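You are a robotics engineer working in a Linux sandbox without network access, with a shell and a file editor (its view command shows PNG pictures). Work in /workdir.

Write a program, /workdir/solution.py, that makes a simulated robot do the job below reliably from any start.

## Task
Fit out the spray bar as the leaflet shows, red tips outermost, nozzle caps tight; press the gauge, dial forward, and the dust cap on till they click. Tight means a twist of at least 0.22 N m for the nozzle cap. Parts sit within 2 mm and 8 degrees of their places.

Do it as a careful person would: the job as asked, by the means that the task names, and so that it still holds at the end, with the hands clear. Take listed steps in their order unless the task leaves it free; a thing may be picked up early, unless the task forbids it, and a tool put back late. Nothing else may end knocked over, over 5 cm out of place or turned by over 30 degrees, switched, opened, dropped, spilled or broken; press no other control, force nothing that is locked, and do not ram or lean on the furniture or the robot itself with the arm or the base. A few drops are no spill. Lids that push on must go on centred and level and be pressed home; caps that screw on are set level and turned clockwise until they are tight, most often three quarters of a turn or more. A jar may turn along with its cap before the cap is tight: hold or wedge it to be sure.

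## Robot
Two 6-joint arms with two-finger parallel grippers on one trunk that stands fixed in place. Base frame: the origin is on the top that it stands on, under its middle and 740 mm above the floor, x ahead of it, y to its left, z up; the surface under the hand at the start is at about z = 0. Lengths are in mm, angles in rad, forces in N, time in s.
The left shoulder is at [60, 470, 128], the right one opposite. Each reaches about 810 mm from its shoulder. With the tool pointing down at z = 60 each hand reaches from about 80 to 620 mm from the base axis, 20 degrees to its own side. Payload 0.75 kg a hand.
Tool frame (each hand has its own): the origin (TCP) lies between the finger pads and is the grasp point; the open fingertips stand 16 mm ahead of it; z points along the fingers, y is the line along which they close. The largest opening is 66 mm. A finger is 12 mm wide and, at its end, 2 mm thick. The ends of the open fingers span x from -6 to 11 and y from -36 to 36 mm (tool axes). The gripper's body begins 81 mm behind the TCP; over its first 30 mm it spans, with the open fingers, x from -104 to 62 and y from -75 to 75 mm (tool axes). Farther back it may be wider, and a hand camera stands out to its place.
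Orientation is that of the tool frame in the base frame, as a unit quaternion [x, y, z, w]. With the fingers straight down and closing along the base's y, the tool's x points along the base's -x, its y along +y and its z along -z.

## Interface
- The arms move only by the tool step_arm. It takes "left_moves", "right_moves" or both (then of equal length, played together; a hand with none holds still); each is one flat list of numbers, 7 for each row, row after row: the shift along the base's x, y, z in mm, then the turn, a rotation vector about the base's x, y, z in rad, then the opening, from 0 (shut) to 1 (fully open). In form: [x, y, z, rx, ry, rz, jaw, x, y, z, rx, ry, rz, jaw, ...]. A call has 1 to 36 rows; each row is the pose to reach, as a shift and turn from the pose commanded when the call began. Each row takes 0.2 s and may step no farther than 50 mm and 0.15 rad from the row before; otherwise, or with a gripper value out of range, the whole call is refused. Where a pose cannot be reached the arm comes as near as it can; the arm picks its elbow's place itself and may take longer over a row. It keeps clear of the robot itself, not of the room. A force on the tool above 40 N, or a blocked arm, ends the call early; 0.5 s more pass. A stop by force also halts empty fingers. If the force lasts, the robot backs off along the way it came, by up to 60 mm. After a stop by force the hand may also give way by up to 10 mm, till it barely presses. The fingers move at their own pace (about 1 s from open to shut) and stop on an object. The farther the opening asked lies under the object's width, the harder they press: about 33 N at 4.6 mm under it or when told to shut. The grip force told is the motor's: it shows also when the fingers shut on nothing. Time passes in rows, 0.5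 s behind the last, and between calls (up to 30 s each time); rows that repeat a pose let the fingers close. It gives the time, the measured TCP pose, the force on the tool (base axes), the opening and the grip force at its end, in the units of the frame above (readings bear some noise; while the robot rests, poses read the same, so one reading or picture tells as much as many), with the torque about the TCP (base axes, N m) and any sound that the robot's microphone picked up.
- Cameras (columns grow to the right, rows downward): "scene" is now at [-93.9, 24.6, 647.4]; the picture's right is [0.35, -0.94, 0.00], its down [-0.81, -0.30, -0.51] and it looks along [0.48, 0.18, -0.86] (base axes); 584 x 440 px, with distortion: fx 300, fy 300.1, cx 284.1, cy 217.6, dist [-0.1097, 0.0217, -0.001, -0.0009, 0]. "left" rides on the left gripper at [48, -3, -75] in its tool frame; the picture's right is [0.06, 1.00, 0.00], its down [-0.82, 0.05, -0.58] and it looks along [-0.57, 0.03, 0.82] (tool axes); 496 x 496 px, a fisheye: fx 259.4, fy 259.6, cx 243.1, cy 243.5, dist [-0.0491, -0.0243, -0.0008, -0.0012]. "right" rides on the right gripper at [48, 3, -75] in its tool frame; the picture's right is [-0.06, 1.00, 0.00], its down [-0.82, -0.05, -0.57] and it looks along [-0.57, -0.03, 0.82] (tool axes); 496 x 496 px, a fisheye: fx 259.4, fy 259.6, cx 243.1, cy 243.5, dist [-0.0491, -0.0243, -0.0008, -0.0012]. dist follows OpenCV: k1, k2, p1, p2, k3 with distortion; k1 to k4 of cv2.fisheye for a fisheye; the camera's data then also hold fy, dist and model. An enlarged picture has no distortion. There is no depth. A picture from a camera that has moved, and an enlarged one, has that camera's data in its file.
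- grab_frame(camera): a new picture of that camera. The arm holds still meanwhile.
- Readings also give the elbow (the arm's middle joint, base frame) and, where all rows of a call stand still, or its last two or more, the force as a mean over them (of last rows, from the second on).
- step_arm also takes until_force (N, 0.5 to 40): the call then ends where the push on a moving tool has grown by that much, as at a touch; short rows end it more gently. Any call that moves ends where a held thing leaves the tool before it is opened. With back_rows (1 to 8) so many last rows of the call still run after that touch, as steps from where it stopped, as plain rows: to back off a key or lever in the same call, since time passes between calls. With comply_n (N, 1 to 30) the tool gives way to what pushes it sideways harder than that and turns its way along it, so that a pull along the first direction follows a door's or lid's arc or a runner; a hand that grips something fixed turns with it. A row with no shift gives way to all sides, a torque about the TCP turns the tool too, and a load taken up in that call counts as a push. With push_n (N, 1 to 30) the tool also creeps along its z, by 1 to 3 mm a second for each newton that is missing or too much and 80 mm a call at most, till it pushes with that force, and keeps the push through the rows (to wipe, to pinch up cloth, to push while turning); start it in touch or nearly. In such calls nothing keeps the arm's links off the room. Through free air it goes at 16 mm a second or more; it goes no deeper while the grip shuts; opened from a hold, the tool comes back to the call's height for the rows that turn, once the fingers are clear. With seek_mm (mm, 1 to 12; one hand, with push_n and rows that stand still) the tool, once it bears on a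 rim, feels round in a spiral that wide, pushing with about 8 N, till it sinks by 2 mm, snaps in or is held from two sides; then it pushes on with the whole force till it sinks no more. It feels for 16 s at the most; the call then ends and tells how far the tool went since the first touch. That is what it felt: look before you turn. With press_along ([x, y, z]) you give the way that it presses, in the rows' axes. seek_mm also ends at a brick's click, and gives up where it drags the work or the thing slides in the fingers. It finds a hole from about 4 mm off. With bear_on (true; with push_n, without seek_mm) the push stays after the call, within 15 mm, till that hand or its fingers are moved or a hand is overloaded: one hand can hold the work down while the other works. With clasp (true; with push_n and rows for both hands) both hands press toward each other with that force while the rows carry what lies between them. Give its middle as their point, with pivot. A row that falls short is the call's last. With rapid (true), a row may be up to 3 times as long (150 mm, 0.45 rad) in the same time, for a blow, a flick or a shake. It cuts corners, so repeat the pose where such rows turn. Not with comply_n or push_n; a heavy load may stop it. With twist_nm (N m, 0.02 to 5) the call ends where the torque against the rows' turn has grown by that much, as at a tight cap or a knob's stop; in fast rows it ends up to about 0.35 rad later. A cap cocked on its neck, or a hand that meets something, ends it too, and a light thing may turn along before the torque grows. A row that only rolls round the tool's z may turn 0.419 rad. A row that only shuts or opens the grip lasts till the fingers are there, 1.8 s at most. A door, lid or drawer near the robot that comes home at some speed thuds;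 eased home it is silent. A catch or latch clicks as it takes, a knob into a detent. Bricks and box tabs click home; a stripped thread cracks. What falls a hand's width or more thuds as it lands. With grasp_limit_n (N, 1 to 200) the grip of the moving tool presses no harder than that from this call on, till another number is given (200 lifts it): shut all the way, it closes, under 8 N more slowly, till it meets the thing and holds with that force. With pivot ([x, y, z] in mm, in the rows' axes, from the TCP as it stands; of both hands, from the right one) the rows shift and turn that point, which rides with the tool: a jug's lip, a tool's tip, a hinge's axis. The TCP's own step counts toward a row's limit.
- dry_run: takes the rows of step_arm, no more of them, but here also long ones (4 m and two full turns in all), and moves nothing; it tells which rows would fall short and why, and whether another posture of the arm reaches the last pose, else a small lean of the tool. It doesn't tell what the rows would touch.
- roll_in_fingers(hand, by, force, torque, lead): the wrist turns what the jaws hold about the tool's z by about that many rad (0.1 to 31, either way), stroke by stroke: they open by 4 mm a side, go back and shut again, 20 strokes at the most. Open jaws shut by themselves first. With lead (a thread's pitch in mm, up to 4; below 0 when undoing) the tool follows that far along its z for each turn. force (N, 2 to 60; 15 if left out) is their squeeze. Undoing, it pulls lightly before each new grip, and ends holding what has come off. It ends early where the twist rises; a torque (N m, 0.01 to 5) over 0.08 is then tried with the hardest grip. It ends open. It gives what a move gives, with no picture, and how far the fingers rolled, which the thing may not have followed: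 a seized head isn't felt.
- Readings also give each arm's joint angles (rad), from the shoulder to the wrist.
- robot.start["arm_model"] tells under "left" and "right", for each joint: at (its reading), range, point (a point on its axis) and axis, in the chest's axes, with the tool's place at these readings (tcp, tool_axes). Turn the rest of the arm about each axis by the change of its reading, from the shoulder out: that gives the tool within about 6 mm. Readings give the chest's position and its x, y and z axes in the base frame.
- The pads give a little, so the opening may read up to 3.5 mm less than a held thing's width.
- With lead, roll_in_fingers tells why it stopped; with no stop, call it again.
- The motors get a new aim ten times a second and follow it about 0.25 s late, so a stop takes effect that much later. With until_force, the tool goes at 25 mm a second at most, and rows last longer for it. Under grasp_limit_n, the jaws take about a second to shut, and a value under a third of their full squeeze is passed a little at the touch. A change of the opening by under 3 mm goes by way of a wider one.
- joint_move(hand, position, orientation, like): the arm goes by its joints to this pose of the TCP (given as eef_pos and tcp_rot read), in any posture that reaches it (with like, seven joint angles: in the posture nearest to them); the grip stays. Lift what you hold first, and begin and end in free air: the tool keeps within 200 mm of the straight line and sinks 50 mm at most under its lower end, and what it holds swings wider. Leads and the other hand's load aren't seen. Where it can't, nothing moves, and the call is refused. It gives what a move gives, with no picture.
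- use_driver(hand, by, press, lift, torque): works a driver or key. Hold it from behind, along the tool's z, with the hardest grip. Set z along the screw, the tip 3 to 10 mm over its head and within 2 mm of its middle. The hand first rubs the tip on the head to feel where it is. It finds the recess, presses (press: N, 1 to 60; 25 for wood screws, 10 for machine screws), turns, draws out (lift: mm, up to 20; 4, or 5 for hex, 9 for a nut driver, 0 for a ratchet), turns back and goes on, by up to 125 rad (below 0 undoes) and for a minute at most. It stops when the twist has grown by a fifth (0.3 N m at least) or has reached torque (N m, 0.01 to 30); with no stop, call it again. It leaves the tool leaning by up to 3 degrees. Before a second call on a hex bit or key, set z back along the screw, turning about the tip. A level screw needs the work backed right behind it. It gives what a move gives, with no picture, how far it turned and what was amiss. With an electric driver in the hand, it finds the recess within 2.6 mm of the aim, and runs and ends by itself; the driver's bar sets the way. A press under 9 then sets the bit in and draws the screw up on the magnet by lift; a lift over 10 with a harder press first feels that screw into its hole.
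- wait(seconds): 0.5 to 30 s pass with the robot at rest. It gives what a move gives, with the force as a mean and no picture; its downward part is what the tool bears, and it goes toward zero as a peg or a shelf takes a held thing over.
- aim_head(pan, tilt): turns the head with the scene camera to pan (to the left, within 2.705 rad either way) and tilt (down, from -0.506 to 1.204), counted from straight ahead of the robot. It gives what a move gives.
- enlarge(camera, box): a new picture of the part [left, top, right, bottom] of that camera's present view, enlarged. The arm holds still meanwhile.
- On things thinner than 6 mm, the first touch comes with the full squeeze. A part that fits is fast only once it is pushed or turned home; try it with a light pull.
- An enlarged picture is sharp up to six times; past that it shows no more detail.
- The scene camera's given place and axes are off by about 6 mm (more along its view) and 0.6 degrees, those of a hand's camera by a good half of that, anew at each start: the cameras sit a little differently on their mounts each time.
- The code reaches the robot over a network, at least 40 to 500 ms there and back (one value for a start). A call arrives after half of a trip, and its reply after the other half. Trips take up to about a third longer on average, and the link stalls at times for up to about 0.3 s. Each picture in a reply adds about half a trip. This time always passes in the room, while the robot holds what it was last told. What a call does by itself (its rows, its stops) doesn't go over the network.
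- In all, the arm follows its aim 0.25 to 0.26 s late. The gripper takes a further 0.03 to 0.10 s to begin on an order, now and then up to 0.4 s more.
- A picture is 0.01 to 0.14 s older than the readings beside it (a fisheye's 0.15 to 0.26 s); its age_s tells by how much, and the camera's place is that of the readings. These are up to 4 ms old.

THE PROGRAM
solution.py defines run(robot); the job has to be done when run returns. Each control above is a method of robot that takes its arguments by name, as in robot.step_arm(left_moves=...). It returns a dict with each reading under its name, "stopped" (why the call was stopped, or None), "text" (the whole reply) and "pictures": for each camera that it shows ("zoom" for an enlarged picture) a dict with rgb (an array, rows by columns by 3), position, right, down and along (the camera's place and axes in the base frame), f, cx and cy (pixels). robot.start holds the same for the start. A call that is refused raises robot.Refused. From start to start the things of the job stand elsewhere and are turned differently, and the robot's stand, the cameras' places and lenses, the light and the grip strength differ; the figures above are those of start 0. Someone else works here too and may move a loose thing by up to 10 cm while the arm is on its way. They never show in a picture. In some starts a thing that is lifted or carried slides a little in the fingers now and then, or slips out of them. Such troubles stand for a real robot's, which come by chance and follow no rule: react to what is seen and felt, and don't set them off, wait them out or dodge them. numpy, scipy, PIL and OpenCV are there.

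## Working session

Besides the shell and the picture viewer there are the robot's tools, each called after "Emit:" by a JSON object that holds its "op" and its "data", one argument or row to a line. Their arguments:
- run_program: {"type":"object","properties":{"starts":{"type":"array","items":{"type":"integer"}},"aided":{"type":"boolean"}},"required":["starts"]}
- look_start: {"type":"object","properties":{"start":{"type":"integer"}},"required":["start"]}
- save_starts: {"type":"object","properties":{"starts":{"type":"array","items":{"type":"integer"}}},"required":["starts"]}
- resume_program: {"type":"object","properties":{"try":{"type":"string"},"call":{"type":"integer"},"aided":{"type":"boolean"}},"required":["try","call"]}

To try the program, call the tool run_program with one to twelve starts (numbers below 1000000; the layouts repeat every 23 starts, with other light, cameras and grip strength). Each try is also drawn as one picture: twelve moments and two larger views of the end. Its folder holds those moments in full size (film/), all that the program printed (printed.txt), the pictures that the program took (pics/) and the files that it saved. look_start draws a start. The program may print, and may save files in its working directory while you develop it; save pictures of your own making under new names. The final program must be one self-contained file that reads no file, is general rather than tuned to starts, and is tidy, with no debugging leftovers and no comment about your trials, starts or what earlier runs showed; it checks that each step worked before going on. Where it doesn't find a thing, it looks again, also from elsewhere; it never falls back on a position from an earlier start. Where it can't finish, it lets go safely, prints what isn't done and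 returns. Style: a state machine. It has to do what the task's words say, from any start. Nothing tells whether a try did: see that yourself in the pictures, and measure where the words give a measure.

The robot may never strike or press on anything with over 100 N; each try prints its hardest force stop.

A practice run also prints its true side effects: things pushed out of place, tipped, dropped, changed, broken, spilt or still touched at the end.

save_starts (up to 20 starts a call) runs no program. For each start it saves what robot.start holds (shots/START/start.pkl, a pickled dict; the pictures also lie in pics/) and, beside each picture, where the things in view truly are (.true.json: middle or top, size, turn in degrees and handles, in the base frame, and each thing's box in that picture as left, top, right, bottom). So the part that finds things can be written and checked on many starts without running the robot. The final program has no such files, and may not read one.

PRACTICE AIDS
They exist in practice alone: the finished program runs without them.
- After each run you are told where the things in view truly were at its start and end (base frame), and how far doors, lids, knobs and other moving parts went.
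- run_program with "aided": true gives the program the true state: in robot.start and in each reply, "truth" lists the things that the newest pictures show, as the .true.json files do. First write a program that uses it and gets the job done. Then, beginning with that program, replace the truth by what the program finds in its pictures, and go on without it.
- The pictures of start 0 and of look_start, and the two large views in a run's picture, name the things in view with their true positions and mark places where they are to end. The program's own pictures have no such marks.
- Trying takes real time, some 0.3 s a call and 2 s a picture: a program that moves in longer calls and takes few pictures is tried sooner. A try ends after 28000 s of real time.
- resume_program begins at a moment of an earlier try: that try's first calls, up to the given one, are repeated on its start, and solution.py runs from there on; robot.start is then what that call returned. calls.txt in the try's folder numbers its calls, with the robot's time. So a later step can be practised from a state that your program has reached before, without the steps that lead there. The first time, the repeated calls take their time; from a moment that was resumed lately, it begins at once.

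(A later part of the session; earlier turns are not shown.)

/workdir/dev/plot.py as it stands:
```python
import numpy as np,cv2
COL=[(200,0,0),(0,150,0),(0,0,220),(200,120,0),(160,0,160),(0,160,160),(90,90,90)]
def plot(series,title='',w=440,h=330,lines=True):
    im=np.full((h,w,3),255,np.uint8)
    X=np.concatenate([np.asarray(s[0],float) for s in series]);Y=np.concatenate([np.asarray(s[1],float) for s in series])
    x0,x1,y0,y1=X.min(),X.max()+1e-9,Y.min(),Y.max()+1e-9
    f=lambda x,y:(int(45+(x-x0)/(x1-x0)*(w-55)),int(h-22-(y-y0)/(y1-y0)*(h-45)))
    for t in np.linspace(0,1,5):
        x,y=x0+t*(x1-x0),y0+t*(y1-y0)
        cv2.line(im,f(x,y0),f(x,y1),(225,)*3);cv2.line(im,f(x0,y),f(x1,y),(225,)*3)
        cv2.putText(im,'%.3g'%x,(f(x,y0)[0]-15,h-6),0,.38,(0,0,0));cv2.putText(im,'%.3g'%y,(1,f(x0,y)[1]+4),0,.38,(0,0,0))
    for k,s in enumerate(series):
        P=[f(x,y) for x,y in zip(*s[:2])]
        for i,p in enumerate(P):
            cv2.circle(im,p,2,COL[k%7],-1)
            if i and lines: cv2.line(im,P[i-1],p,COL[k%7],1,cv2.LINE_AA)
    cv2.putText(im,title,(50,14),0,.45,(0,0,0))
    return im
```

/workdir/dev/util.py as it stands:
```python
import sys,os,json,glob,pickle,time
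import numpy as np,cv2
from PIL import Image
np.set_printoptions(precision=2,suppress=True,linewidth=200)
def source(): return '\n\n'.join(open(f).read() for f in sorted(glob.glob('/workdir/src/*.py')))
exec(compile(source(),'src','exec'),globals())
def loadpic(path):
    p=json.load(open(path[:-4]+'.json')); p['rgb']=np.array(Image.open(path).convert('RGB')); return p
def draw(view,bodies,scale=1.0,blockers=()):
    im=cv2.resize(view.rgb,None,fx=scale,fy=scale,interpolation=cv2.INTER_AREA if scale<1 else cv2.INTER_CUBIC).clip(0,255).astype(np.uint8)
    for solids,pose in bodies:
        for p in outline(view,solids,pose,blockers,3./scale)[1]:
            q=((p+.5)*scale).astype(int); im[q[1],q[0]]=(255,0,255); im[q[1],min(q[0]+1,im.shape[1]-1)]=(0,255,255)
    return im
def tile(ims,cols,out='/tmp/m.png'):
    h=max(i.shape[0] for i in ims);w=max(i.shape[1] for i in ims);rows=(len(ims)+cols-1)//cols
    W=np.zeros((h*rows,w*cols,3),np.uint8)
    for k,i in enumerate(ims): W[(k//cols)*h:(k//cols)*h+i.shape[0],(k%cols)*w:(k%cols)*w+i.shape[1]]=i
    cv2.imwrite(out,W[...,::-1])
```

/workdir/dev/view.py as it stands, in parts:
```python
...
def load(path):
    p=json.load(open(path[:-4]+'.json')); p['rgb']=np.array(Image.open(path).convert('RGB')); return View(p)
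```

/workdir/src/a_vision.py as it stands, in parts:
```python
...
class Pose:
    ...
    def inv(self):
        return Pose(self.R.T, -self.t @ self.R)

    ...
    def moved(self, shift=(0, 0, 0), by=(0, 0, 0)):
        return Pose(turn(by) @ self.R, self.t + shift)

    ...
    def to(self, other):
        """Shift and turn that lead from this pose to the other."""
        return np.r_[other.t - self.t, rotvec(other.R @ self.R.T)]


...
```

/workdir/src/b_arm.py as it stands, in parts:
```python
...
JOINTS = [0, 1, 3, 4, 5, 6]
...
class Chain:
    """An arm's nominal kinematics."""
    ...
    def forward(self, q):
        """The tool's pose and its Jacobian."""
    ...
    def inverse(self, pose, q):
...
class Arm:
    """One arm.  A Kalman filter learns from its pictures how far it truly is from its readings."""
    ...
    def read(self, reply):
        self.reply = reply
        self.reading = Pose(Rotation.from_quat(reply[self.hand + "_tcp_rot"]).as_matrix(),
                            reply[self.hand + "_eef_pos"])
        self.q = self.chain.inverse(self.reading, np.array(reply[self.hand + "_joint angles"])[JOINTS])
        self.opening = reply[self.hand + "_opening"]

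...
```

```bash
cd /workdir; cat > dev/an11.py <<'E'
import re,sys,numpy as np
np.set_printoptions(precision=2,suppress=True)
D={}
for d in sys.argv[1:]:
  for l in open(d+'/e3.txt'):
    if l[0]=='#': hold=l.split()[-1]; continue
    m=re.findall(r'\[([^\]]*)\]',l); v=np.array((m[0]+' '+m[1]).split(),float)
    D.setdefault((l.split()[0],hold),[]).append(v)
for k in sorted(D): v=np.array(D[k]);print(k,len(v),np.sqrt((v**2).mean(0)),np.abs(v[:,:3]).max(0))
E
python3 dev/an11.py runs/009*; head -70 runs/009_start0/e3.txt
```

```text
('down', '0') 20 [0.66 1.2  1.67 0.34 0.33 0.3 ] [1.71 2.56 3.85]
('down', '1') 20 [0.75 0.93 2.87 0.48 0.22 0.23] [1.31 1.89 6.98]
('trim0', '0') 20 [ 1.42  1.97 11.2   0.79  0.42  0.2 ] [ 3.44  5.57 38.4 ]
('trim0', '1') 20 [0.95 1.02 6.14 0.67 0.32 0.25] [ 2.2   2.14 21.25]
('trim1', '0') 20 [0.93 1.5  5.13 0.62 0.52 0.26] [ 2.37  3.87 21.4 ]
('trim1', '1') 19 [0.52 0.67 1.99 0.42 0.41 0.28] [0.9  1.79 6.78]
('trim2', '0') 19 [0.71 0.79 1.64 0.37 0.41 0.3 ] [1.94 1.45 4.25]
('trim2', '1') 15 [0.54 0.86 2.32 0.34 0.28 0.22] [1.21 1.99 5.42]
('trim3', '0') 15 [0.63 0.84 1.42 0.26 0.39 0.29] [1.19 2.14 4.05]
('trim3', '1') 13 [0.66 0.71 1.74 0.3  0.36 0.22] [1.23 1.18 4.15]
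('trim4', '0') 11 [0.48 0.69 1.61 0.36 0.44 0.29] [0.86 1.44 4.15]
('trim4', '1') 12 [0.74 0.7  1.4  0.4  0.36 0.19] [1.82 1.12 2.66]
('trim5', '0') 7 [0.32 0.79 1.45 0.53 0.47 0.21] [0.66 1.56 2.16]
('trim5', '1') 11 [0.43 0.94 1.65 0.36 0.3  0.18] [0.67 2.72 3.65]
('trim6', '0') 6 [0.38 0.52 1.14 0.53 0.4  0.28] [0.64 0.86 1.84]
('trim6', '1') 7 [0.56 0.61 1.57 0.28 0.28 0.2 ] [0.92 1.24 2.46]
('up', '0') 20 [0.52 1.1  3.22 0.47 0.2  0.31] [1.49 2.64 6.95]
('up', '1') 20 [0.79 1.46 2.73 0.4  0.37 0.22] [1.54 4.76 5.15]
('upp', '0') 20 [0.6  1.02 2.15 0.21 0.27 0.28] [1.52 1.75 6.08]
('upp', '1') 20 [1.05 1.35 2.05 0.26 0.21 0.23] [1.7  2.42 4.48]
('wait', '0') 20 [0.63 1.11 1.64 0.37 0.33 0.31] [1.41 2.26 4.  ]
('wait', '1') 20 [0.8  1.01 3.02 0.51 0.24 0.23] [1.45 2.09 7.28]
# [300, 258, 125] 0
 trim0 [-0.94 -1.06 -1.89] [ 0.11 -0.11  0.11] 3.5
 trim1 [ 0.46  0.54 -2.49] [ 0.11 -0.23  0.46] 4.5
 trim2 [-0.44  1.43 -2.29] [0.34 0.11 0.57] 5.5
 trim3 [-0.94  0.93 -0.59] [0.34 0.46 0.23] 6.6
 trim4 [-0.14 -0.06  0.91] [0.11 0.34 0.23] 7.6
 down [ 0.46 -1.86  2.01] [-0.69 -0.57  0.23] 9.0
 wait [ 0.36 -1.86  1.71] [-0.8  -0.69  0.23] 10.8
 up [-0.54  0.44 -1.29] [-0.   -0.11  0.23] 12.2
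 upp [ 0.96 -0.06  0.31] [-0.   -0.11  0.23] 13.3
# [300, 258, 125] 1
 trim0 [ 0.41 -0.52  3.96] [-0.23 -0.23 -0.34] 15.3
 trim1 [ 0.21 -0.22  0.56] [-0.34 -0.46 -0.34] 16.5
 down [ 0.01  0.08 -0.94] [-0.11  0.23 -0.34] 18.1
 wait [-0.39  0.58 -1.74] [-0.11  0.34 -0.34] 19.9
 up [-0.19  0.48 -2.14] [ 0.11  0.34 -0.11] 21.5
 upp [0.81 0.48 0.56] [-0.23  0.23 -0.11] 22.9
# [300, 258, 125] 0
 trim0 [ 1.01 -1.34  2.91] [-0.34  0.   -0.11] 24.7
 trim1 [-0.59  0.56 -1.59] [-0.23 -0.   -0.23] 25.8
 trim2 [-0.79  0.76 -1.79] [-0.11  0.11 -0.23] 26.8
 trim3 [-1.19  1.06 -1.79] [ 0.    0.23 -0.23] 27.7
 trim4 [0.11 0.36 0.21] [-0.11 -0.11 -0.23] 28.7
 down [ 1.71 -1.44  2.61] [-0.34 -0.23 -0.  ] 30.1
 wait [ 1.41 -1.44  2.11] [-0.34 -0.23 -0.  ] 31.9
 up [-1.49  0.66 -1.19] [-0.23  0.11  0.  ] 33.3
 upp [-0.69 -0.24  0.61] [-0.34 -0.    0.  ] 34.5
# [300, 258, 125] 1
 trim0 [ 1.92 -0.69  4.16] [-0.11 -0.23 -0.  ] 36.5
 trim1 [ 0.72  0.12 -0.04] [ 0.   -0.23 -0.  ] 37.7
 trim2 [-0.58  0.41 -0.74] [-0.    0.11 -0.  ] 38.9
 trim3 [-0.68  0.41 -0.74] [-0.    0.11 -0.  ] 40.1
 trim4 [-0.78 -0.09 -0.54] [-0.11  0.23 -0.  ] 41.3
 trim5 [ 0.42 -0.59 -0.44] [-0.23 -0.11 -0.11] 42.5
 trim6 [ 0.92 -0.19 -0.24] [-0.34 -0.23  0.  ] 43.7
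 down [-1.18  0.32 -0.84] [-0.69 -0.34  0.11] 45.4
 wait [-1.38  0.52 -1.04] [-0.69 -0.34  0.  ] 47.1
 up [-0.78  0.42 -2.44] [ 0.23  0.34 -0.11] 48.7
 upp [-0.38  0.51  0.16] [-0.23 -0.23 -0.11] 50.1
# [300, 42, 125] 0
 trim0 [ 0.21 -0.71 -1.05] [ 0.57 -0.23 -0.23] 53.9
 trim1 [-0.29 -0.91 -1.25] [ 0.57 -0.11 -0.23] 54.9
 trim2 [-0.29  0.19 -0.85] [ 0.92 -0.11 -0.34] 55.9
 down [-0.29 -0.21  3.85] [ 0.69 -0.23 -0.34] 57.3
 wait [-0.39 -0.11  3.25] [ 0.8  -0.11 -0.34] 59.1
 up [-0.19 -0.31 -6.95] [ 0.69 -0.23 -0.34] 60.5
 upp [ 0.01 -0.81 -0.75] [ 0.23 -0.46 -0.23] 61.7
# [300, 42, 125] 1
 trim0 [-2.2   0.28  0.38] [ 0.23 -0.46 -0.  ] 63.9
 trim1 [-0.1   1.08 -1.72] [-0.23 -0.46  0.57] 65.1
 trim2 [-0.1   1.08 -1.62] [-0.34 -0.23  0.23] 66.3
 trim3 [-0.1   0.08  1.58] [-0.46 -0.11  0.23] 67.5
 trim4 [ 0.7  -1.12  1.38] [-0.8  -0.34  0.23] 68.7
 trim5 [-0.6   0.88 -1.62] [-0.34 -0.    0.23] 69.9
 trim6 [-0.6   0.98 -1.52] [-0.46  0.23  0.34] 71.2
 down [ 0.4  -0.12  6.98] [-0.8  -0.11  0.34] 72.4
 wait [ 0.6  -0.42  7.28] [-0.92 -0.11  0.34] 74.1
 up [-0.7   0.68 -4.12] [-0.34  0.34  0.34] 75.5
 upp [ 1.3  -0.62  3.78] [-0.34  0.23  0.23] 76.9
# [300, 42, 125] 0
 trim0 [2.45 0.97 3.98] [-0.34 -0.   -0.11] 78.7
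 trim1 [-0.55 -0.53 -0.02] [-0.34 -0.23 -0.34] 79.7
 trim2 [-1.35  0.27 -1.32] [-0.11 -0.11 -0.46] 80.7
 trim3 [ 0.25  0.77 -0.42] [ 0.11 -0.57 -0.57] 81.8
 trim4 [ 0.25 -0.23  0.38] [-0.11 -0.57 -0.57] 82.9
 down [-0.15  0.47 -0.62] [-0.23 -0.57 -0.57] 84.3
 wait [-0.35  0.57 -0.82] [-0.23 -0.57 -0.57] 86.1
 up [-0.65 -0.03 -2.32] [ 0.23 -0.34 -0.57] 87.6
 upp [ 0.05 -1.73  6.08] [ 0.11 -0.34 -0.57] 88.8
# [300, 42, 125] 1
```

```bash
cd /workdir/dev; cat > an12.py <<'E'
from util import *
from plot import plot
def track(d,hand='left'):
    L=pickle.load(open(d+'/log.pkl','rb'))
    class R_: start=L[0][2]
    a=Arm(R_,hand); cmd=a.reading; qc=a.q.copy(); out=[]
    def fuse(r):
        a.read(r); qj=np.array(r[hand+'_joint angles'])[JOINTS]
        t,J=a.chain.forward(qj); e=t.to(a.reading)
        W=np.r_[[1/.08]*3,[1/.0006]*3]
        A=np.r_[J*W[:,None],np.eye(6)/.0005]
        return qj+np.linalg.lstsq(A,np.r_[e*W,np.zeros(6)],rcond=None)[0]
    for n,k,r in L[1:]:
        if isinstance(r,str): break
        if n!='step_arm' or hand+'_moves' not in k: continue
        rows=np.reshape(k[hand+'_moves'],(-1,7)); path=[qc]
        for row in rows: path.append(a.chain.inverse(cmd.moved(row[:3],row[3:6]),path[-1]))
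        cmd=cmd.moved(rows[-1,:3],rows[-1,3:6]); qc=path[-1]
        out.append(dict(path=np.array(path),c=qc,q=fuse(r),t=a.reading.t,f=r[hand+'_wrist_force'],m=r[hand+'_moment'],clock=r['clock']))
    return out
if __name__=='__main__':
    o=track(sys.argv[1]); pickle.dump(o,open('/tmp/tr.pkl','wb'))
    C=1000*np.array([x['c'] for x in o]);Q=1000*np.array([x['q'] for x in o]);T=np.array([x['t'] for x in o])
    ims=[]
    groups=[np.linalg.norm(T[:,:2]-p,axis=1)<25 for p in ([300,258],[300,42],[130,250],[300,-26],[300,186])]
    dQ=np.r_[np.zeros((1,6)),np.diff(Q,axis=0)]
    for j in range(6):
        ims.append(plot([(np.clip(dQ[g,j],-30,30),(C-Q)[g,j]) for g in groups],'cmd-q vs dq  J%d'%j,lines=False))
    tile(ims,3)
E
python3 an12.py ../runs/009_start0
```

```text
(no output)
```

View /tmp/m.png

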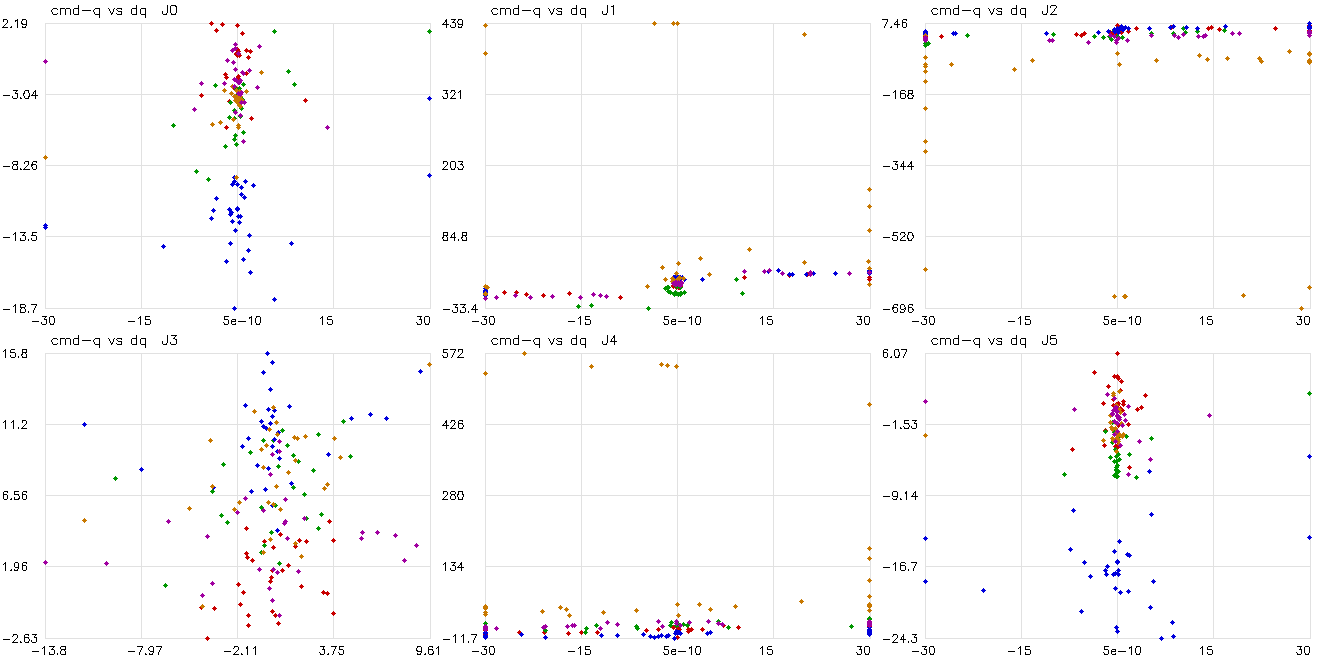

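```bash
cd /workdir/dev; cat > an13.py <<'E'
from an12 import *
ims=[]
S=[[] for j in range(6)]
for d in ('../runs/009_start0','../runs/009_start3'):
    o=track(d)
    C=1000*np.array([x['c'] for x in o]);Q=1000*np.array([x['q'] for x in o]);T=np.array([x['t'] for x in o])
    dQ=np.r_[np.zeros((1,6)),np.diff(Q,axis=0)]
    for k,p in enumerate(([300,258],[300,42],[130,250],[300,186])):
        g=np.linalg.norm(T[:,:2]-p,axis=1)<25
        for j in range(6):
            r=(C-Q)[g,j]; m=(np.percentile(r,10)+np.percentile(r,90))/2
            S[j].append((np.clip(dQ[g,j],-20,20),r-m))
        print(d[-6:],p,np.array([(np.percentile((C-Q)[g,j],10)+np.percentile((C-Q)[g,j],90))/2 for j in range(6)]))
tile([plot([(np.r_[S[j][k][0],S[j][k+4][0]],np.r_[S[j][k][1],S[j][k+4][1]]) for k in range(4)],'cmd-q vs dq J%d'%j,lines=False) for j in range(6)],3)
E
python3 an13.py
```

```text
start0 [300, 258] [ -0.98   3.32 -13.94   1.23   4.56  -0.24]
start0 [300, 42] [ -4.45  -6.31 -27.71   6.72  17.02  -4.72]
start0 [130, 250] [-12.33  10.17 -10.49  10.41  -4.86 -17.69]
start0 [300, 186] [ -2.08   5.23 -27.73   4.23  14.94  -1.56]
start3 [300, 258] [-3.32  2.31 -9.03  4.73 -0.86 -5.94]
start3 [300, 42] [ -5.21 -16.94 -10.66   9.92   4.75  -7.7 ]
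start3 [130, 250] [-10.35   6.7   -3.66  13.46  -9.85 -18.66]
start3 [300, 186] [   37.12  1136.29 -1723.39   904.48   899.23  1704.88]
```

View /tmp/m.png

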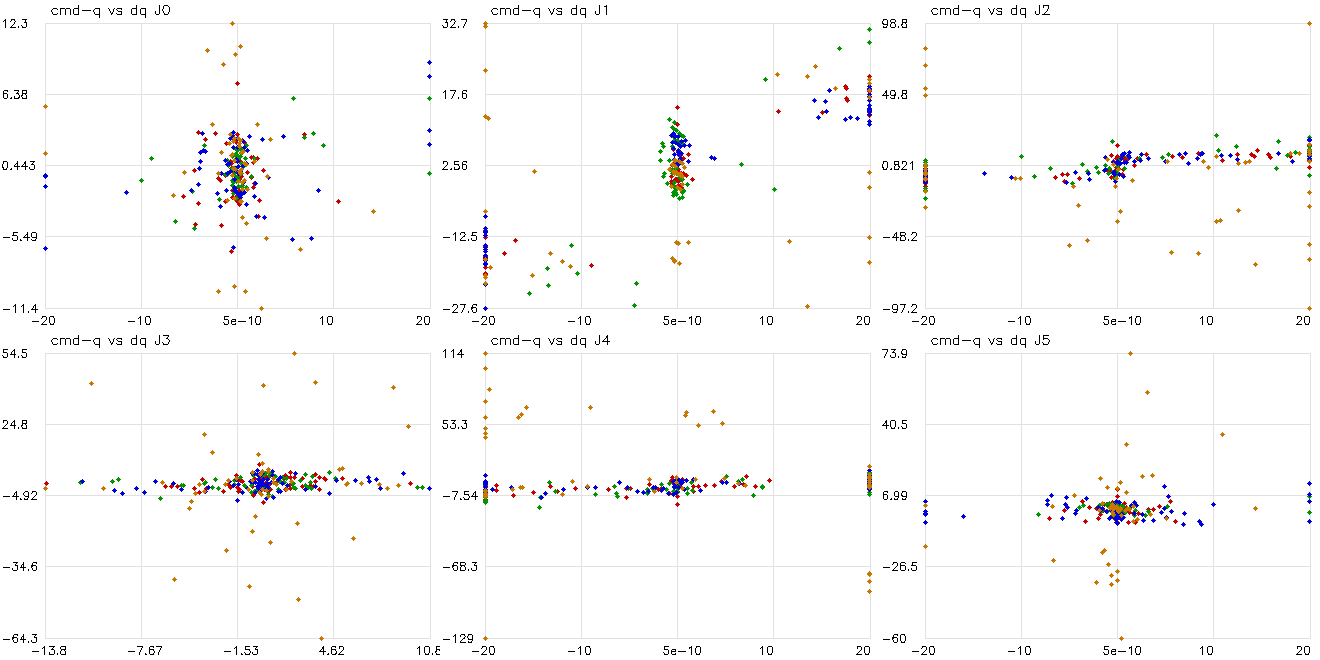

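```bash
cd /workdir/dev; cat >> an13.py <<'E'
tile([plot([(np.r_[S[j][k][0],S[j][k+4][0]],np.r_[S[j][k][1],S[j][k+4][1]]) for k in range(3)],'cmd-q vs dq J%d'%j,lines=False) for j in range(6)],3)
for j in range(6):
    for k in range(3):
        d,r=np.r_[S[j][k][0],S[j][k+4][0]],np.r_[S[j][k][1],S[j][k+4][1]]
        print(j,k,' '.join('%s n=%2d %5.1f+-%.1f |'%(n,m.sum(),r[m].mean(),r[m].std()) for n,m in (('<-15',d<-15),('-',(d<-2.5)&(d>-15)),('0',abs(d)<1.5),('+',(d>2.5)&(d<15)),('>15',d>15)) if m.sum()>1))
E
python3 an13.py | tail -18
```

```text
0 0 - n= 6  -0.6+-2.8 | 0 n=48   0.1+-2.2 | + n= 3   0.2+-2.3 |
0 1 - n= 6  -1.4+-2.5 | 0 n=48   0.1+-1.1 | + n= 4   3.5+-1.5 | >15 n= 2   2.9+-3.1 |
0 2 <-15 n= 4  -2.1+-2.5 | - n= 9   0.5+-1.6 | 0 n=42  -0.2+-1.9 | + n= 7  -1.7+-3.3 | >15 n= 4   5.6+-2.9 |
1 0 <-15 n=15 -15.2+-3.0 | 0 n=37   1.5+-3.7 | >15 n=13  16.2+-2.8 |
1 1 - n= 6 -21.0+-3.9 | 0 n=46   2.7+-5.2 | + n= 3   6.9+-10.0 | >15 n= 3  29.1+-1.7 |
1 2 <-15 n=18 -15.5+-4.5 | 0 n=29   5.8+-2.1 | + n= 4   9.3+-5.3 | >15 n=21  15.1+-2.4 |
2 0 <-15 n=16  -8.5+-3.4 | - n= 5  -7.3+-1.9 | 0 n=23   2.5+-5.5 | + n= 9   7.7+-1.9 | >15 n=13   7.3+-3.7 |
2 1 <-15 n=18  -6.9+-7.3 | - n= 6  -2.4+-5.8 | 0 n=14   0.8+-6.5 | + n= 6  11.6+-5.0 | >15 n=15   8.6+-6.4 |
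2 2 <-15 n=16  -6.9+-2.9 | - n= 6  -6.7+-2.5 | 0 n=24   1.5+-5.6 | + n=12   6.8+-2.1 | >15 n=12   8.6+-4.7 |
3 0 - n= 8  -1.1+-1.6 | 0 n=33  -0.3+-2.8 | + n=12   0.8+-1.8 |
3 1 - n=11  -0.5+-2.1 | 0 n=32  -0.3+-2.7 | + n=12   0.5+-2.3 |
3 2 - n=10  -1.9+-1.7 | 0 n=45   0.1+-2.9 | + n=11   0.0+-2.4 |
4 0 <-15 n=17  -3.6+-4.1 | - n= 9  -2.5+-3.1 | 0 n=13  -1.3+-6.2 | + n= 8   2.6+-2.8 | >15 n=16   4.8+-3.4 |
4 1 <-15 n=13  -6.3+-5.8 | - n=12  -4.9+-5.3 | 0 n=11  -1.8+-2.9 | + n= 6   1.9+-5.3 | >15 n=18   2.8+-5.7 |
4 2 <-15 n=19  -2.0+-4.7 | - n=10  -3.0+-3.3 | 0 n=19   1.3+-3.9 | + n= 3   3.3+-0.4 | >15 n=16   4.8+-4.5 |
5 0 - n= 5  -0.7+-3.5 | 0 n=50   0.6+-2.6 | + n= 5   0.4+-3.0 |
5 1 - n= 3   0.5+-1.9 | 0 n=50  -0.1+-2.0 | + n= 3  -0.5+-1.7 | >15 n= 2   2.7+-3.8 |
5 2 <-15 n= 6  -1.4+-2.9 | - n=10   2.5+-3.3 | 0 n=30  -1.2+-2.6 | + n=14  -1.1+-4.9 | >15 n= 4   4.8+-6.5 |
```

View /tmp/m.png

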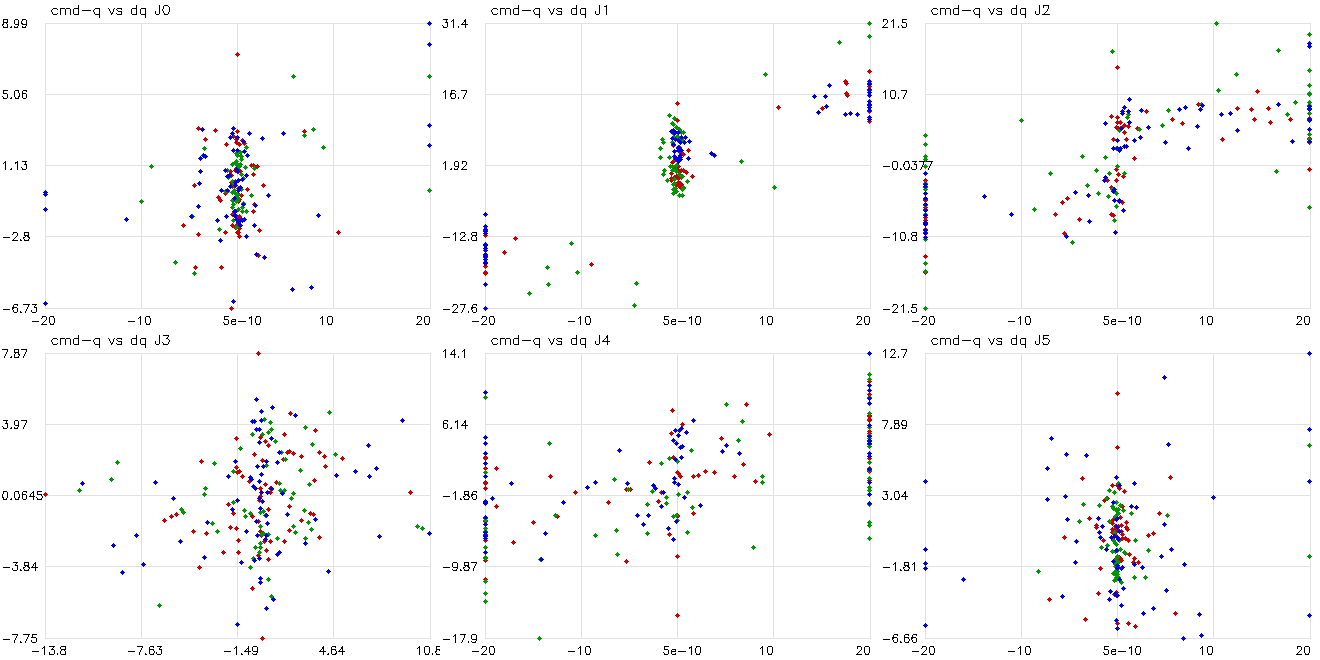

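```bash
cd /workdir/dev; cat > an14.py <<'E'
from an12 import *
o=track('../runs/008_start0')
Q=1000*np.array([x['q'] for x in o]);C=1000*np.array([x['c'] for x in o]);T=np.array([x['t'] for x in o])
np.set_printoptions(precision=1)
for i in list(range(17,76)): print(i,Q[i]-Q[i-1],T[i]-T[i-1],o[i]['f'],o[i]['m'])
print(C[20]-C[19],C[50]-C[49])
E
python3 an14.py
```

```text
17 [ 0.4  1.7  1.1 -0.1  0.6  0.1] [-0.2  0.2 -1.1] [-5.7, 8.6, -0.6] [-0.35, -0.19, -0.03]
18 [-0.6  1.8 -1.3  0.4  2.1 -0.2] [ 0.   0.2 -0.4] [-1.7, 2.4, 1.2] [0.32, 0.07, 0.04]
19 [-0.5 -0.   0.3  0.2 -1.8 -0.2] [ 0.3 -0.1 -0.1] [-8.1, 12.0, -3.9] [-0.18, -0.19, 0.01]
20 [-1.6 -0.1 -1.4 -1.7 -1.8 -0.5] [1.2 0.  0.4] [-1.1, 0.5, 0.7] [0.26, 0.23, 0.01]
21 [ 0.2 -0.1 -2.9 -1.1  0.1  0.2] [ 0.6 -0.8  1. ] [-7.8, 11.9, -5.2] [-0.24, -0.09, 0.01]
22 [-0.5  0.6 -2.7 -1.6  1.6 -0.1] [0.6 0.1 0.4] [-4.0, 5.5, -2.8] [0.02, 0.09, 0.03]
23 [ 0.3 -0.2 -3.9 -0.4 -0.9  0.2] [ 0.6 -1.1  1.2] [-8.5, 10.7, -4.6] [-0.34, -0.13, 0.07]
24 [-0.7  0.3 -0.9 -2.2  0.9 -5.9] [0.6 0.4 0.1] [-5.1, 6.7, -3.5] [-0.01, 0.1, 0.06]
25 [-1.7 -0.2 -1.5 -0.9 -2.6 -0.7] [ 1.3 -0.2  0.5] [-3.8, 4.1, -2.4] [0.2, 0.2, 0.03]
26 [-0.3 -0.1 -0.5 -0.5 -0.4  0.7] [ 0.3 -0.1  0.2] [-3.6, 4.4, -3.1] [0.28, 0.26, 0.05]
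27 [-1.   0.2 -2.6  0.3 -1.1 -0.4] [ 0.8 -0.6  0.6] [-5.3, 7.5, -3.6] [-0.03, 0.1, 0.03]
28 [-3.5 -0.6 -0.4  0.5 -9.4 -1.8] [ 2.2 -0.9  0.4] [5.2, -8.8, 1.6] [0.25, 0.2, 0.04]
29 [-1.7 -0.2  0.2 -0.2 -1.7 -1.9] [0.9 0.1 0.1] [0.6, -2.4, -3.4] [-0.2, -0.13, 0.03]
30 [-0.1 -0.5 -0.6 -0.3  0.4 -0. ] [0.1 0.  0.2] [-2.0, 2.2, -5.5] [-0.29, -0.08, 0.04]
31 [ 0.1 -0.2 -0.2 -7.1 -1.7  0.9] [1.4 0.4 0.2] [3.4, -4.2, -0.9] [0.25, 0.29, -0.05]
32 [ 0.2 -0.7  0.  -0.4 -1.1  0.1] [ 0.1 -0.1  0.3] [-1.5, 2.3, -5.8] [-0.09, 0.05, -0.01]
33 [-0.5  0.4 -4.1  0.3  1.8  0.6] [ 0.5 -0.6  1.1] [-2.0, 2.4, -7.3] [-0.13, -0.1, 0.03]
34 [ -2.1  -0.5  -3.   -0.1  -0.8 -11.5] [ 1.3 -0.2  1.1] [2.7, -5.7, -2.7] [0.33, 0.14, 0.03]
35 [-1.6 -1.2  0.   1.3 -2.3 -1.3] [ 0.6 -0.1  0.5] [-2.0, 1.8, -6.4] [-0.03, -0.1, -0.01]
36 [ 0.1  0.2 -2.4 -5.1 -0.3 -0.4] [ 1.2 -0.1  0.6] [-0.2, 2.1, -5.8] [0.09, 0.2, 0.02]
37 [-0.  -0.7 -0.7 -0.3 -0.6  0. ] [ 0.2 -0.2  0.5] [0.1, -0.4, -6.9] [0.0, 0.08, 0.05]
38 [ 0.5 -0.9 -6.  -4.6 -0.1  0.5] [ 1.3 -0.9  2.1] [-0.8, 2.1, -7.8] [-0.26, -0.06, 0.0]
39 [-0.6 -0.3 -1.5  1.4 -0.9 -0.3] [ 0.3 -0.4  0.6] [2.9, -5.3, -4.5] [0.14, -0.03, 0.03]
40 [-0.5 -0.5 -2.5 -5.3 -0.1 -1.1] [1.5 0.  1.1] [0.5, 0.5, -7.2] [-0.15, 0.03, 0.03]
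41 [-2.5 -3.1 -0.3  2.9 -2.9 -2.4] [ 0.7 -0.1  1.4] [3.9, -7.4, -3.5] [0.34, 0.13, 0.05]
42 [-0.3 -0.1 -2.3 -1.5 -0.3 -0. ] [ 0.7 -0.3  0.7] [0.0, 0.2, -7.7] [-0.07, 0.02, -0.01]
43 [ 0.1 -1.2 -3.2 -0.6 -2.3  0.1] [ 0.7 -1.   1.5] [3.4, -7.2, -3.2] [0.33, 0.12, 0.07]
44 [-2.1 -0.7 -0.5  1.  -0.2 -2.1] [0.7 0.3 0.5] [3.3, -5.1, -5.6] [0.09, 0.02, 0.01]
45 [ 0.2 -4.9 -0.1 -8.2 -4.1  0.6] [1.7 0.1 2.3] [5.5, -7.4, -2.5] [0.28, 0.26, 0.03]
46 [ 0.3 -0.  -1.3 -0.2  0.8 -0.7] [ 0.  -0.1  0.4] [2.9, -5.0, -5.1] [0.02, 0.09, 0.02]
47 [-0.1 -1.  -0.   0.4  0.1 -0.1] [-0.1  0.1  0.5] [4.8, -7.3, -4.1] [0.14, 0.21, 0.02]
48 [-0.1 -0.8 -0.2 -0.  -1.5  0.8] [ 0.2 -0.3  0.4] [0.9, -0.9, -5.2] [-0.19, -0.1, -0.02]
49 [ 0.3 -0.  -0.3  0.1 -0.   0.1] [-0.1 -0.2  0.1] [10.2, -14.4, 2.8] [0.19, 0.15, -0.02]
50 [ 0.4 -0.2 -0.   4.5  0.3  5. ] [-0.9 -0.5  0.1] [5.9, -8.6, -0.5] [-0.12, -0.16, -0.08]
51 [-0.1 -0.8  3.9  0.2 -0.1 -0. ] [-0.5  0.8 -0.9] [9.9, -15.0, 3.6] [0.24, 0.04, -0.05]
52 [-0.2 -0.2  1.3  3.4  7.1  0.5] [-1.4  1.1 -0.3] [-0.2, 0.8, -4.6] [-0.28, -0.27, 0.02]
53 [ 3.  -0.1  0.4  0.2 -4.   1. ] [-0.8 -1.3 -0.1] [8.5, -11.3, 3.9] [0.25, 0.27, -0.04]
54 [-0.1 -0.6  1.5  4.1 -0.2 -0.3] [-0.8 -0.1 -0.2] [4.0, -6.4, 0.6] [-0.11, -0.15, -0.03]
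55 [ 0.8 -0.1  4.7 -0.6 -0.6  0.4] [-0.8  0.7 -1.4] [6.5, -12.1, 3.0] [0.28, 0.1, 0.0]
56 [-0.7 -0.5  0.9  3.3  6.4 -0.5] [-1.1  1.2  0. ] [-0.6, 3.2, -3.2] [-0.27, -0.22, -0.04]
57 [ 0.2 -0.1 -0.1  0.1  0.   0.1] [-0.1 -0.1  0.1] [1.6, -2.3, 0.3] [-0.01, -0.09, -0.03]
58 [ 1.1  0.6 -0.3  1.8 -0.1  0.3] [-0.6 -0.6 -0.2] [2.4, -1.8, 0.7] [-0.25, -0.28, -0.03]
59 [ 1.   0.   7.4  0.6 -0.4 -0.4] [-1.5  1.2 -2.3] [7.4, -8.3, 4.6] [0.32, 0.1, -0.03]
60 [ 0.4 -0.2  1.   1.3 -0.7  0.1] [-0.4 -0.2 -0.2] [0.4, 0.4, 0.6] [-0.09, -0.19, -0.02]
61 [ 0.6 -0.1  0.4  1.4  6.   0.1] [-1.1  0.9 -0.1] [-1.7, 4.0, -0.8] [-0.28, -0.29, -0.02]
62 [ 0.3  0.3  0.  -0.3  0.4  0.1] [-0.1  0.  -0.1] [2.9, -5.1, 4.1] [0.12, -0.03, -0.03]
63 [ 1.8  0.5  0.4  0.1 -0.3  9.3] [-0.7 -0.4 -0.4] [1.8, -1.7, 2.3] [-0.13, -0.19, -0.04]
64 [1.8 0.  2.5 0.7 5.  1.1] [-1.6  0.8 -0.7] [-1.5, 4.7, -0.4] [-0.25, -0.2, -0.07]
65 [ 2.9  0.1  1.9 -0.3 -0.2  3.2] [-1.3 -0.3 -0.6] [3.7, -3.6, 5.1] [0.18, 0.11, -0.04]
66 [1.6 0.2 0.2 0.2 3.8 0.4] [-1.   0.3 -0.1] [-2.0, 5.5, 1.5] [-0.35, -0.2, -0.01]
67 [0.1 0.7 0.  0.  0.2 0. ] [-0.1  0.1 -0.3] [1.6, -2.0, 5.0] [0.07, 0.07, -0.03]
68 [-0.2  2.   1.4  6.   1.5  0.4] [-1.2 -0.2 -1.3] [-1.4, 2.8, 2.4] [-0.13, -0.19, -0.03]
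69 [ 0.3  1.3  0.2 -0.3  0.4  0.2] [-0.2  0.1 -0.6] [-1.1, 1.0, 3.1] [-0.21, -0.12, -0.02]
70 [1.1 0.9 1.9 0.5 0.1 0.4] [-0.8  0.1 -1. ] [1.6, 0.2, 5.1] [0.1, 0.06, -0.05]
71 [ 0.8  2.9  1.2  1.  -0.2  1.4] [-0.6 -0.1 -1.6] [1.4, -0.7, 4.4] [0.03, 0.05, -0.05]
72 [ 0.5  6.   0.7  3.9  8.3 -0. ] [-1.8  1.  -2.9] [-2.5, 4.3, 0.6] [-0.26, -0.26, -0.02]
73 [-0.8  0.9  1.3  1.1  0.2 -0.4] [ 0.   0.4 -0.7] [2.4, -2.0, 5.6] [0.22, 0.02, -0.02]
74 [ 1.9  0.8  2.3 -0.2  0.4 -0. ] [-1.   0.1 -1. ] [-0.9, 3.1, 2.5] [-0.23, -0.14, -0.02]
75 [ 0.6 -0.6  6.9 -0.6 -2.1  0.3] [-0.9  1.1 -1.7] [1.4, -1.6, 5.7] [0.09, 0.08, -0.02]
[-0.8 -1.9 -1.6 -1.2 -1.2 -0.8] [0.8 1.9 1.6 1.2 1.2 0.8]
```

```bash
cd /workdir/dev; cat > an15.py <<'E'
from an12 import *
d=sys.argv[1]
o=track(d)
L=pickle.load(open(d+'/log.pkl','rb')); ch=Chain(L[0][2],'left')
o=o[1:121] if '008' in d else [x for x in o[:int(sys.argv[2])]]
Q=np.array([x['q'] for x in o]);C=np.array([x['c'] for x in o])
tau=np.array([ch.forward(x['q'])[1].T@np.r_[np.array(x['f'])/1000,x['m']] for x in o])
S=1000*(C-Q)
ims=[]
for j in range(6):
    k,b=np.polyfit(tau[:,j],S[:,j],1); print(j,'kp',1000/k,'offset',b,'res',(S[:,j]-k*tau[:,j]-b).std(),'of',S[:,j].std())
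    ims.append(plot([(tau[:,j],S[:,j])],'slack vs tau J%d'%j,lines=False))
tile(ims,3)
E
python3 an15.py ../runs/009_start0 100; python3 an15.py ../runs/008_start0
```

```text
0 kp -1490.4319992073238 offset -5.8969847773024515 res 5.318578037978274 of 5.321079567606018
1 kp -238.29496422632818 offset 5.018122401520488 res 11.869119445483589 of 13.852776880010818
2 kp -556.9211718136893 offset -16.957909429479848 res 11.953516604965168 of 12.850944145135031
3 kp -171.41721460418358 offset 6.55270926261813 res 4.532574220953363 of 4.613718867423617
4 kp -1111.0296354132606 offset 4.857462444410165 res 10.604357719751418 of 10.680961719103289
5 kp -37.04436893285113 offset -7.483815084907026 res 8.000183985921428 of 8.059464267824223
0 kp -490.0522468239295 offset -3.9816389554077753 res 1.5259686852084478 of 1.6410172156224931
1 kp -143.12853742060253 offset -0.6470429332025518 res 10.574083109441066 of 15.48446852878492
2 kp -1001.7169751004863 offset -19.09655539217645 res 4.346890234594042 of 4.926607640581765
3 kp -251.39776104091342 offset 5.668422480413701 res 2.214762944727625 of 2.3131130830432363
4 kp -1738.940926580283 offset 10.187829370144646 res 3.536533206219749 of 3.623051999184109
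5 kp -30.333567917777884 offset -4.349310366727452 res 3.0338003881374935 of 3.2377031881831466
```

View /tmp/m.png

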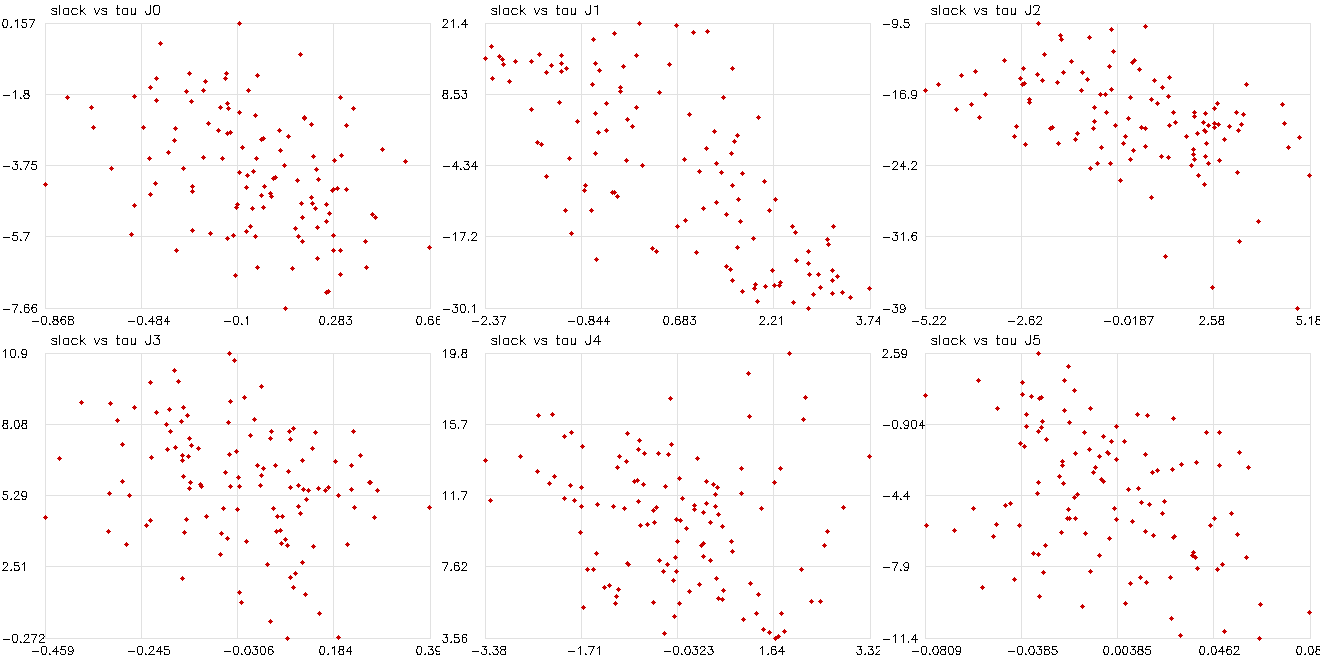

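```bash
cd /workdir/dev; cat > an16.py <<'E'
from an12 import *
d='../runs/008_start0'
o=track(d)[1:121]
L=pickle.load(open(d+'/log.pkl','rb')); ch=Chain(L[0][2],'left')
Q=np.array([x['q'] for x in o]);C=np.array([x['c'] for x in o]);S=1000*(C-Q)
W=np.array([np.r_[x['f'],x['m']] for x in o])
A=np.c_[W,np.ones(len(W))]
X=np.linalg.lstsq(A,S,rcond=None)[0]; print('slack from wrench: res',(S-A@X).std(0),'of',S.std(0)); print(X.T)
B=np.c_[S,np.ones(len(S))]
Y=np.linalg.lstsq(B,W,rcond=None)[0]; print('wrench from slack: res',(W-B@Y).std(0),'of',W.std(0)); np.set_printoptions(precision=3);print(Y.T)
J=ch.forward(Q.mean(0))[1].copy(); J[:3]/=1000
print(np.linalg.inv(J.T))
E
python3 an16.py
```

```text
slack from wrench: res [1.13 3.12 3.45 1.9  2.53 2.78] of [ 1.64 15.48  4.93  2.31  3.62  3.24]
[[  0.24   0.19   0.1    5.15  -8.38 -12.59  -3.87]
 [ -0.54   1.59   3.5    6.3  -13.16 -10.61  -0.11]
 [ -0.31  -0.54   0.83 -18.13   4.75  13.66 -18.32]
 [  0.67   0.43   0.24  -6.11   8.06  -6.78   6.06]
 [  0.41   0.23   0.4    4.41 -10.78 -21.84  10.64]
 [  0.91   0.54  -0.2    9.77 -12.19 -24.55  -4.8 ]]
wrench from slack: res [2.3  3.63 2.09 0.21 0.14 0.03] of [4.05 6.23 3.78 0.22 0.16 0.03]
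[[ 0.13  -0.232  0.328  0.256  0.697 -0.002 -2.753]
 [ 0.06   0.357 -0.499 -0.162 -1.063  0.05   4.333]
 [-0.072  0.087  0.339  0.102  0.452 -0.017  0.055]
 [-0.003 -0.003 -0.009  0.008  0.001  0.001 -0.255]
 [-0.016 -0.001 -0.01   0.012 -0.008 -0.001 -0.261]
 [-0.008 -0.    -0.001 -0.005 -0.002 -0.001 -0.01 ]]
[[-1.885  1.824 -2.775 -0.028  0.941 -1.885]
 [-1.18  -2.915  4.434 -0.019 -1.525 -1.169]
 [ 0.    -0.591 -2.484  0.002  3.075 -0.016]
 [ 0.236  0.584 -0.878 -0.532  1.143  0.32 ]
 [-0.376  0.365 -0.553  0.853  0.716 -0.524]
 [-0.007  0.004 -0.006  0.015  0.007  0.991]]
```

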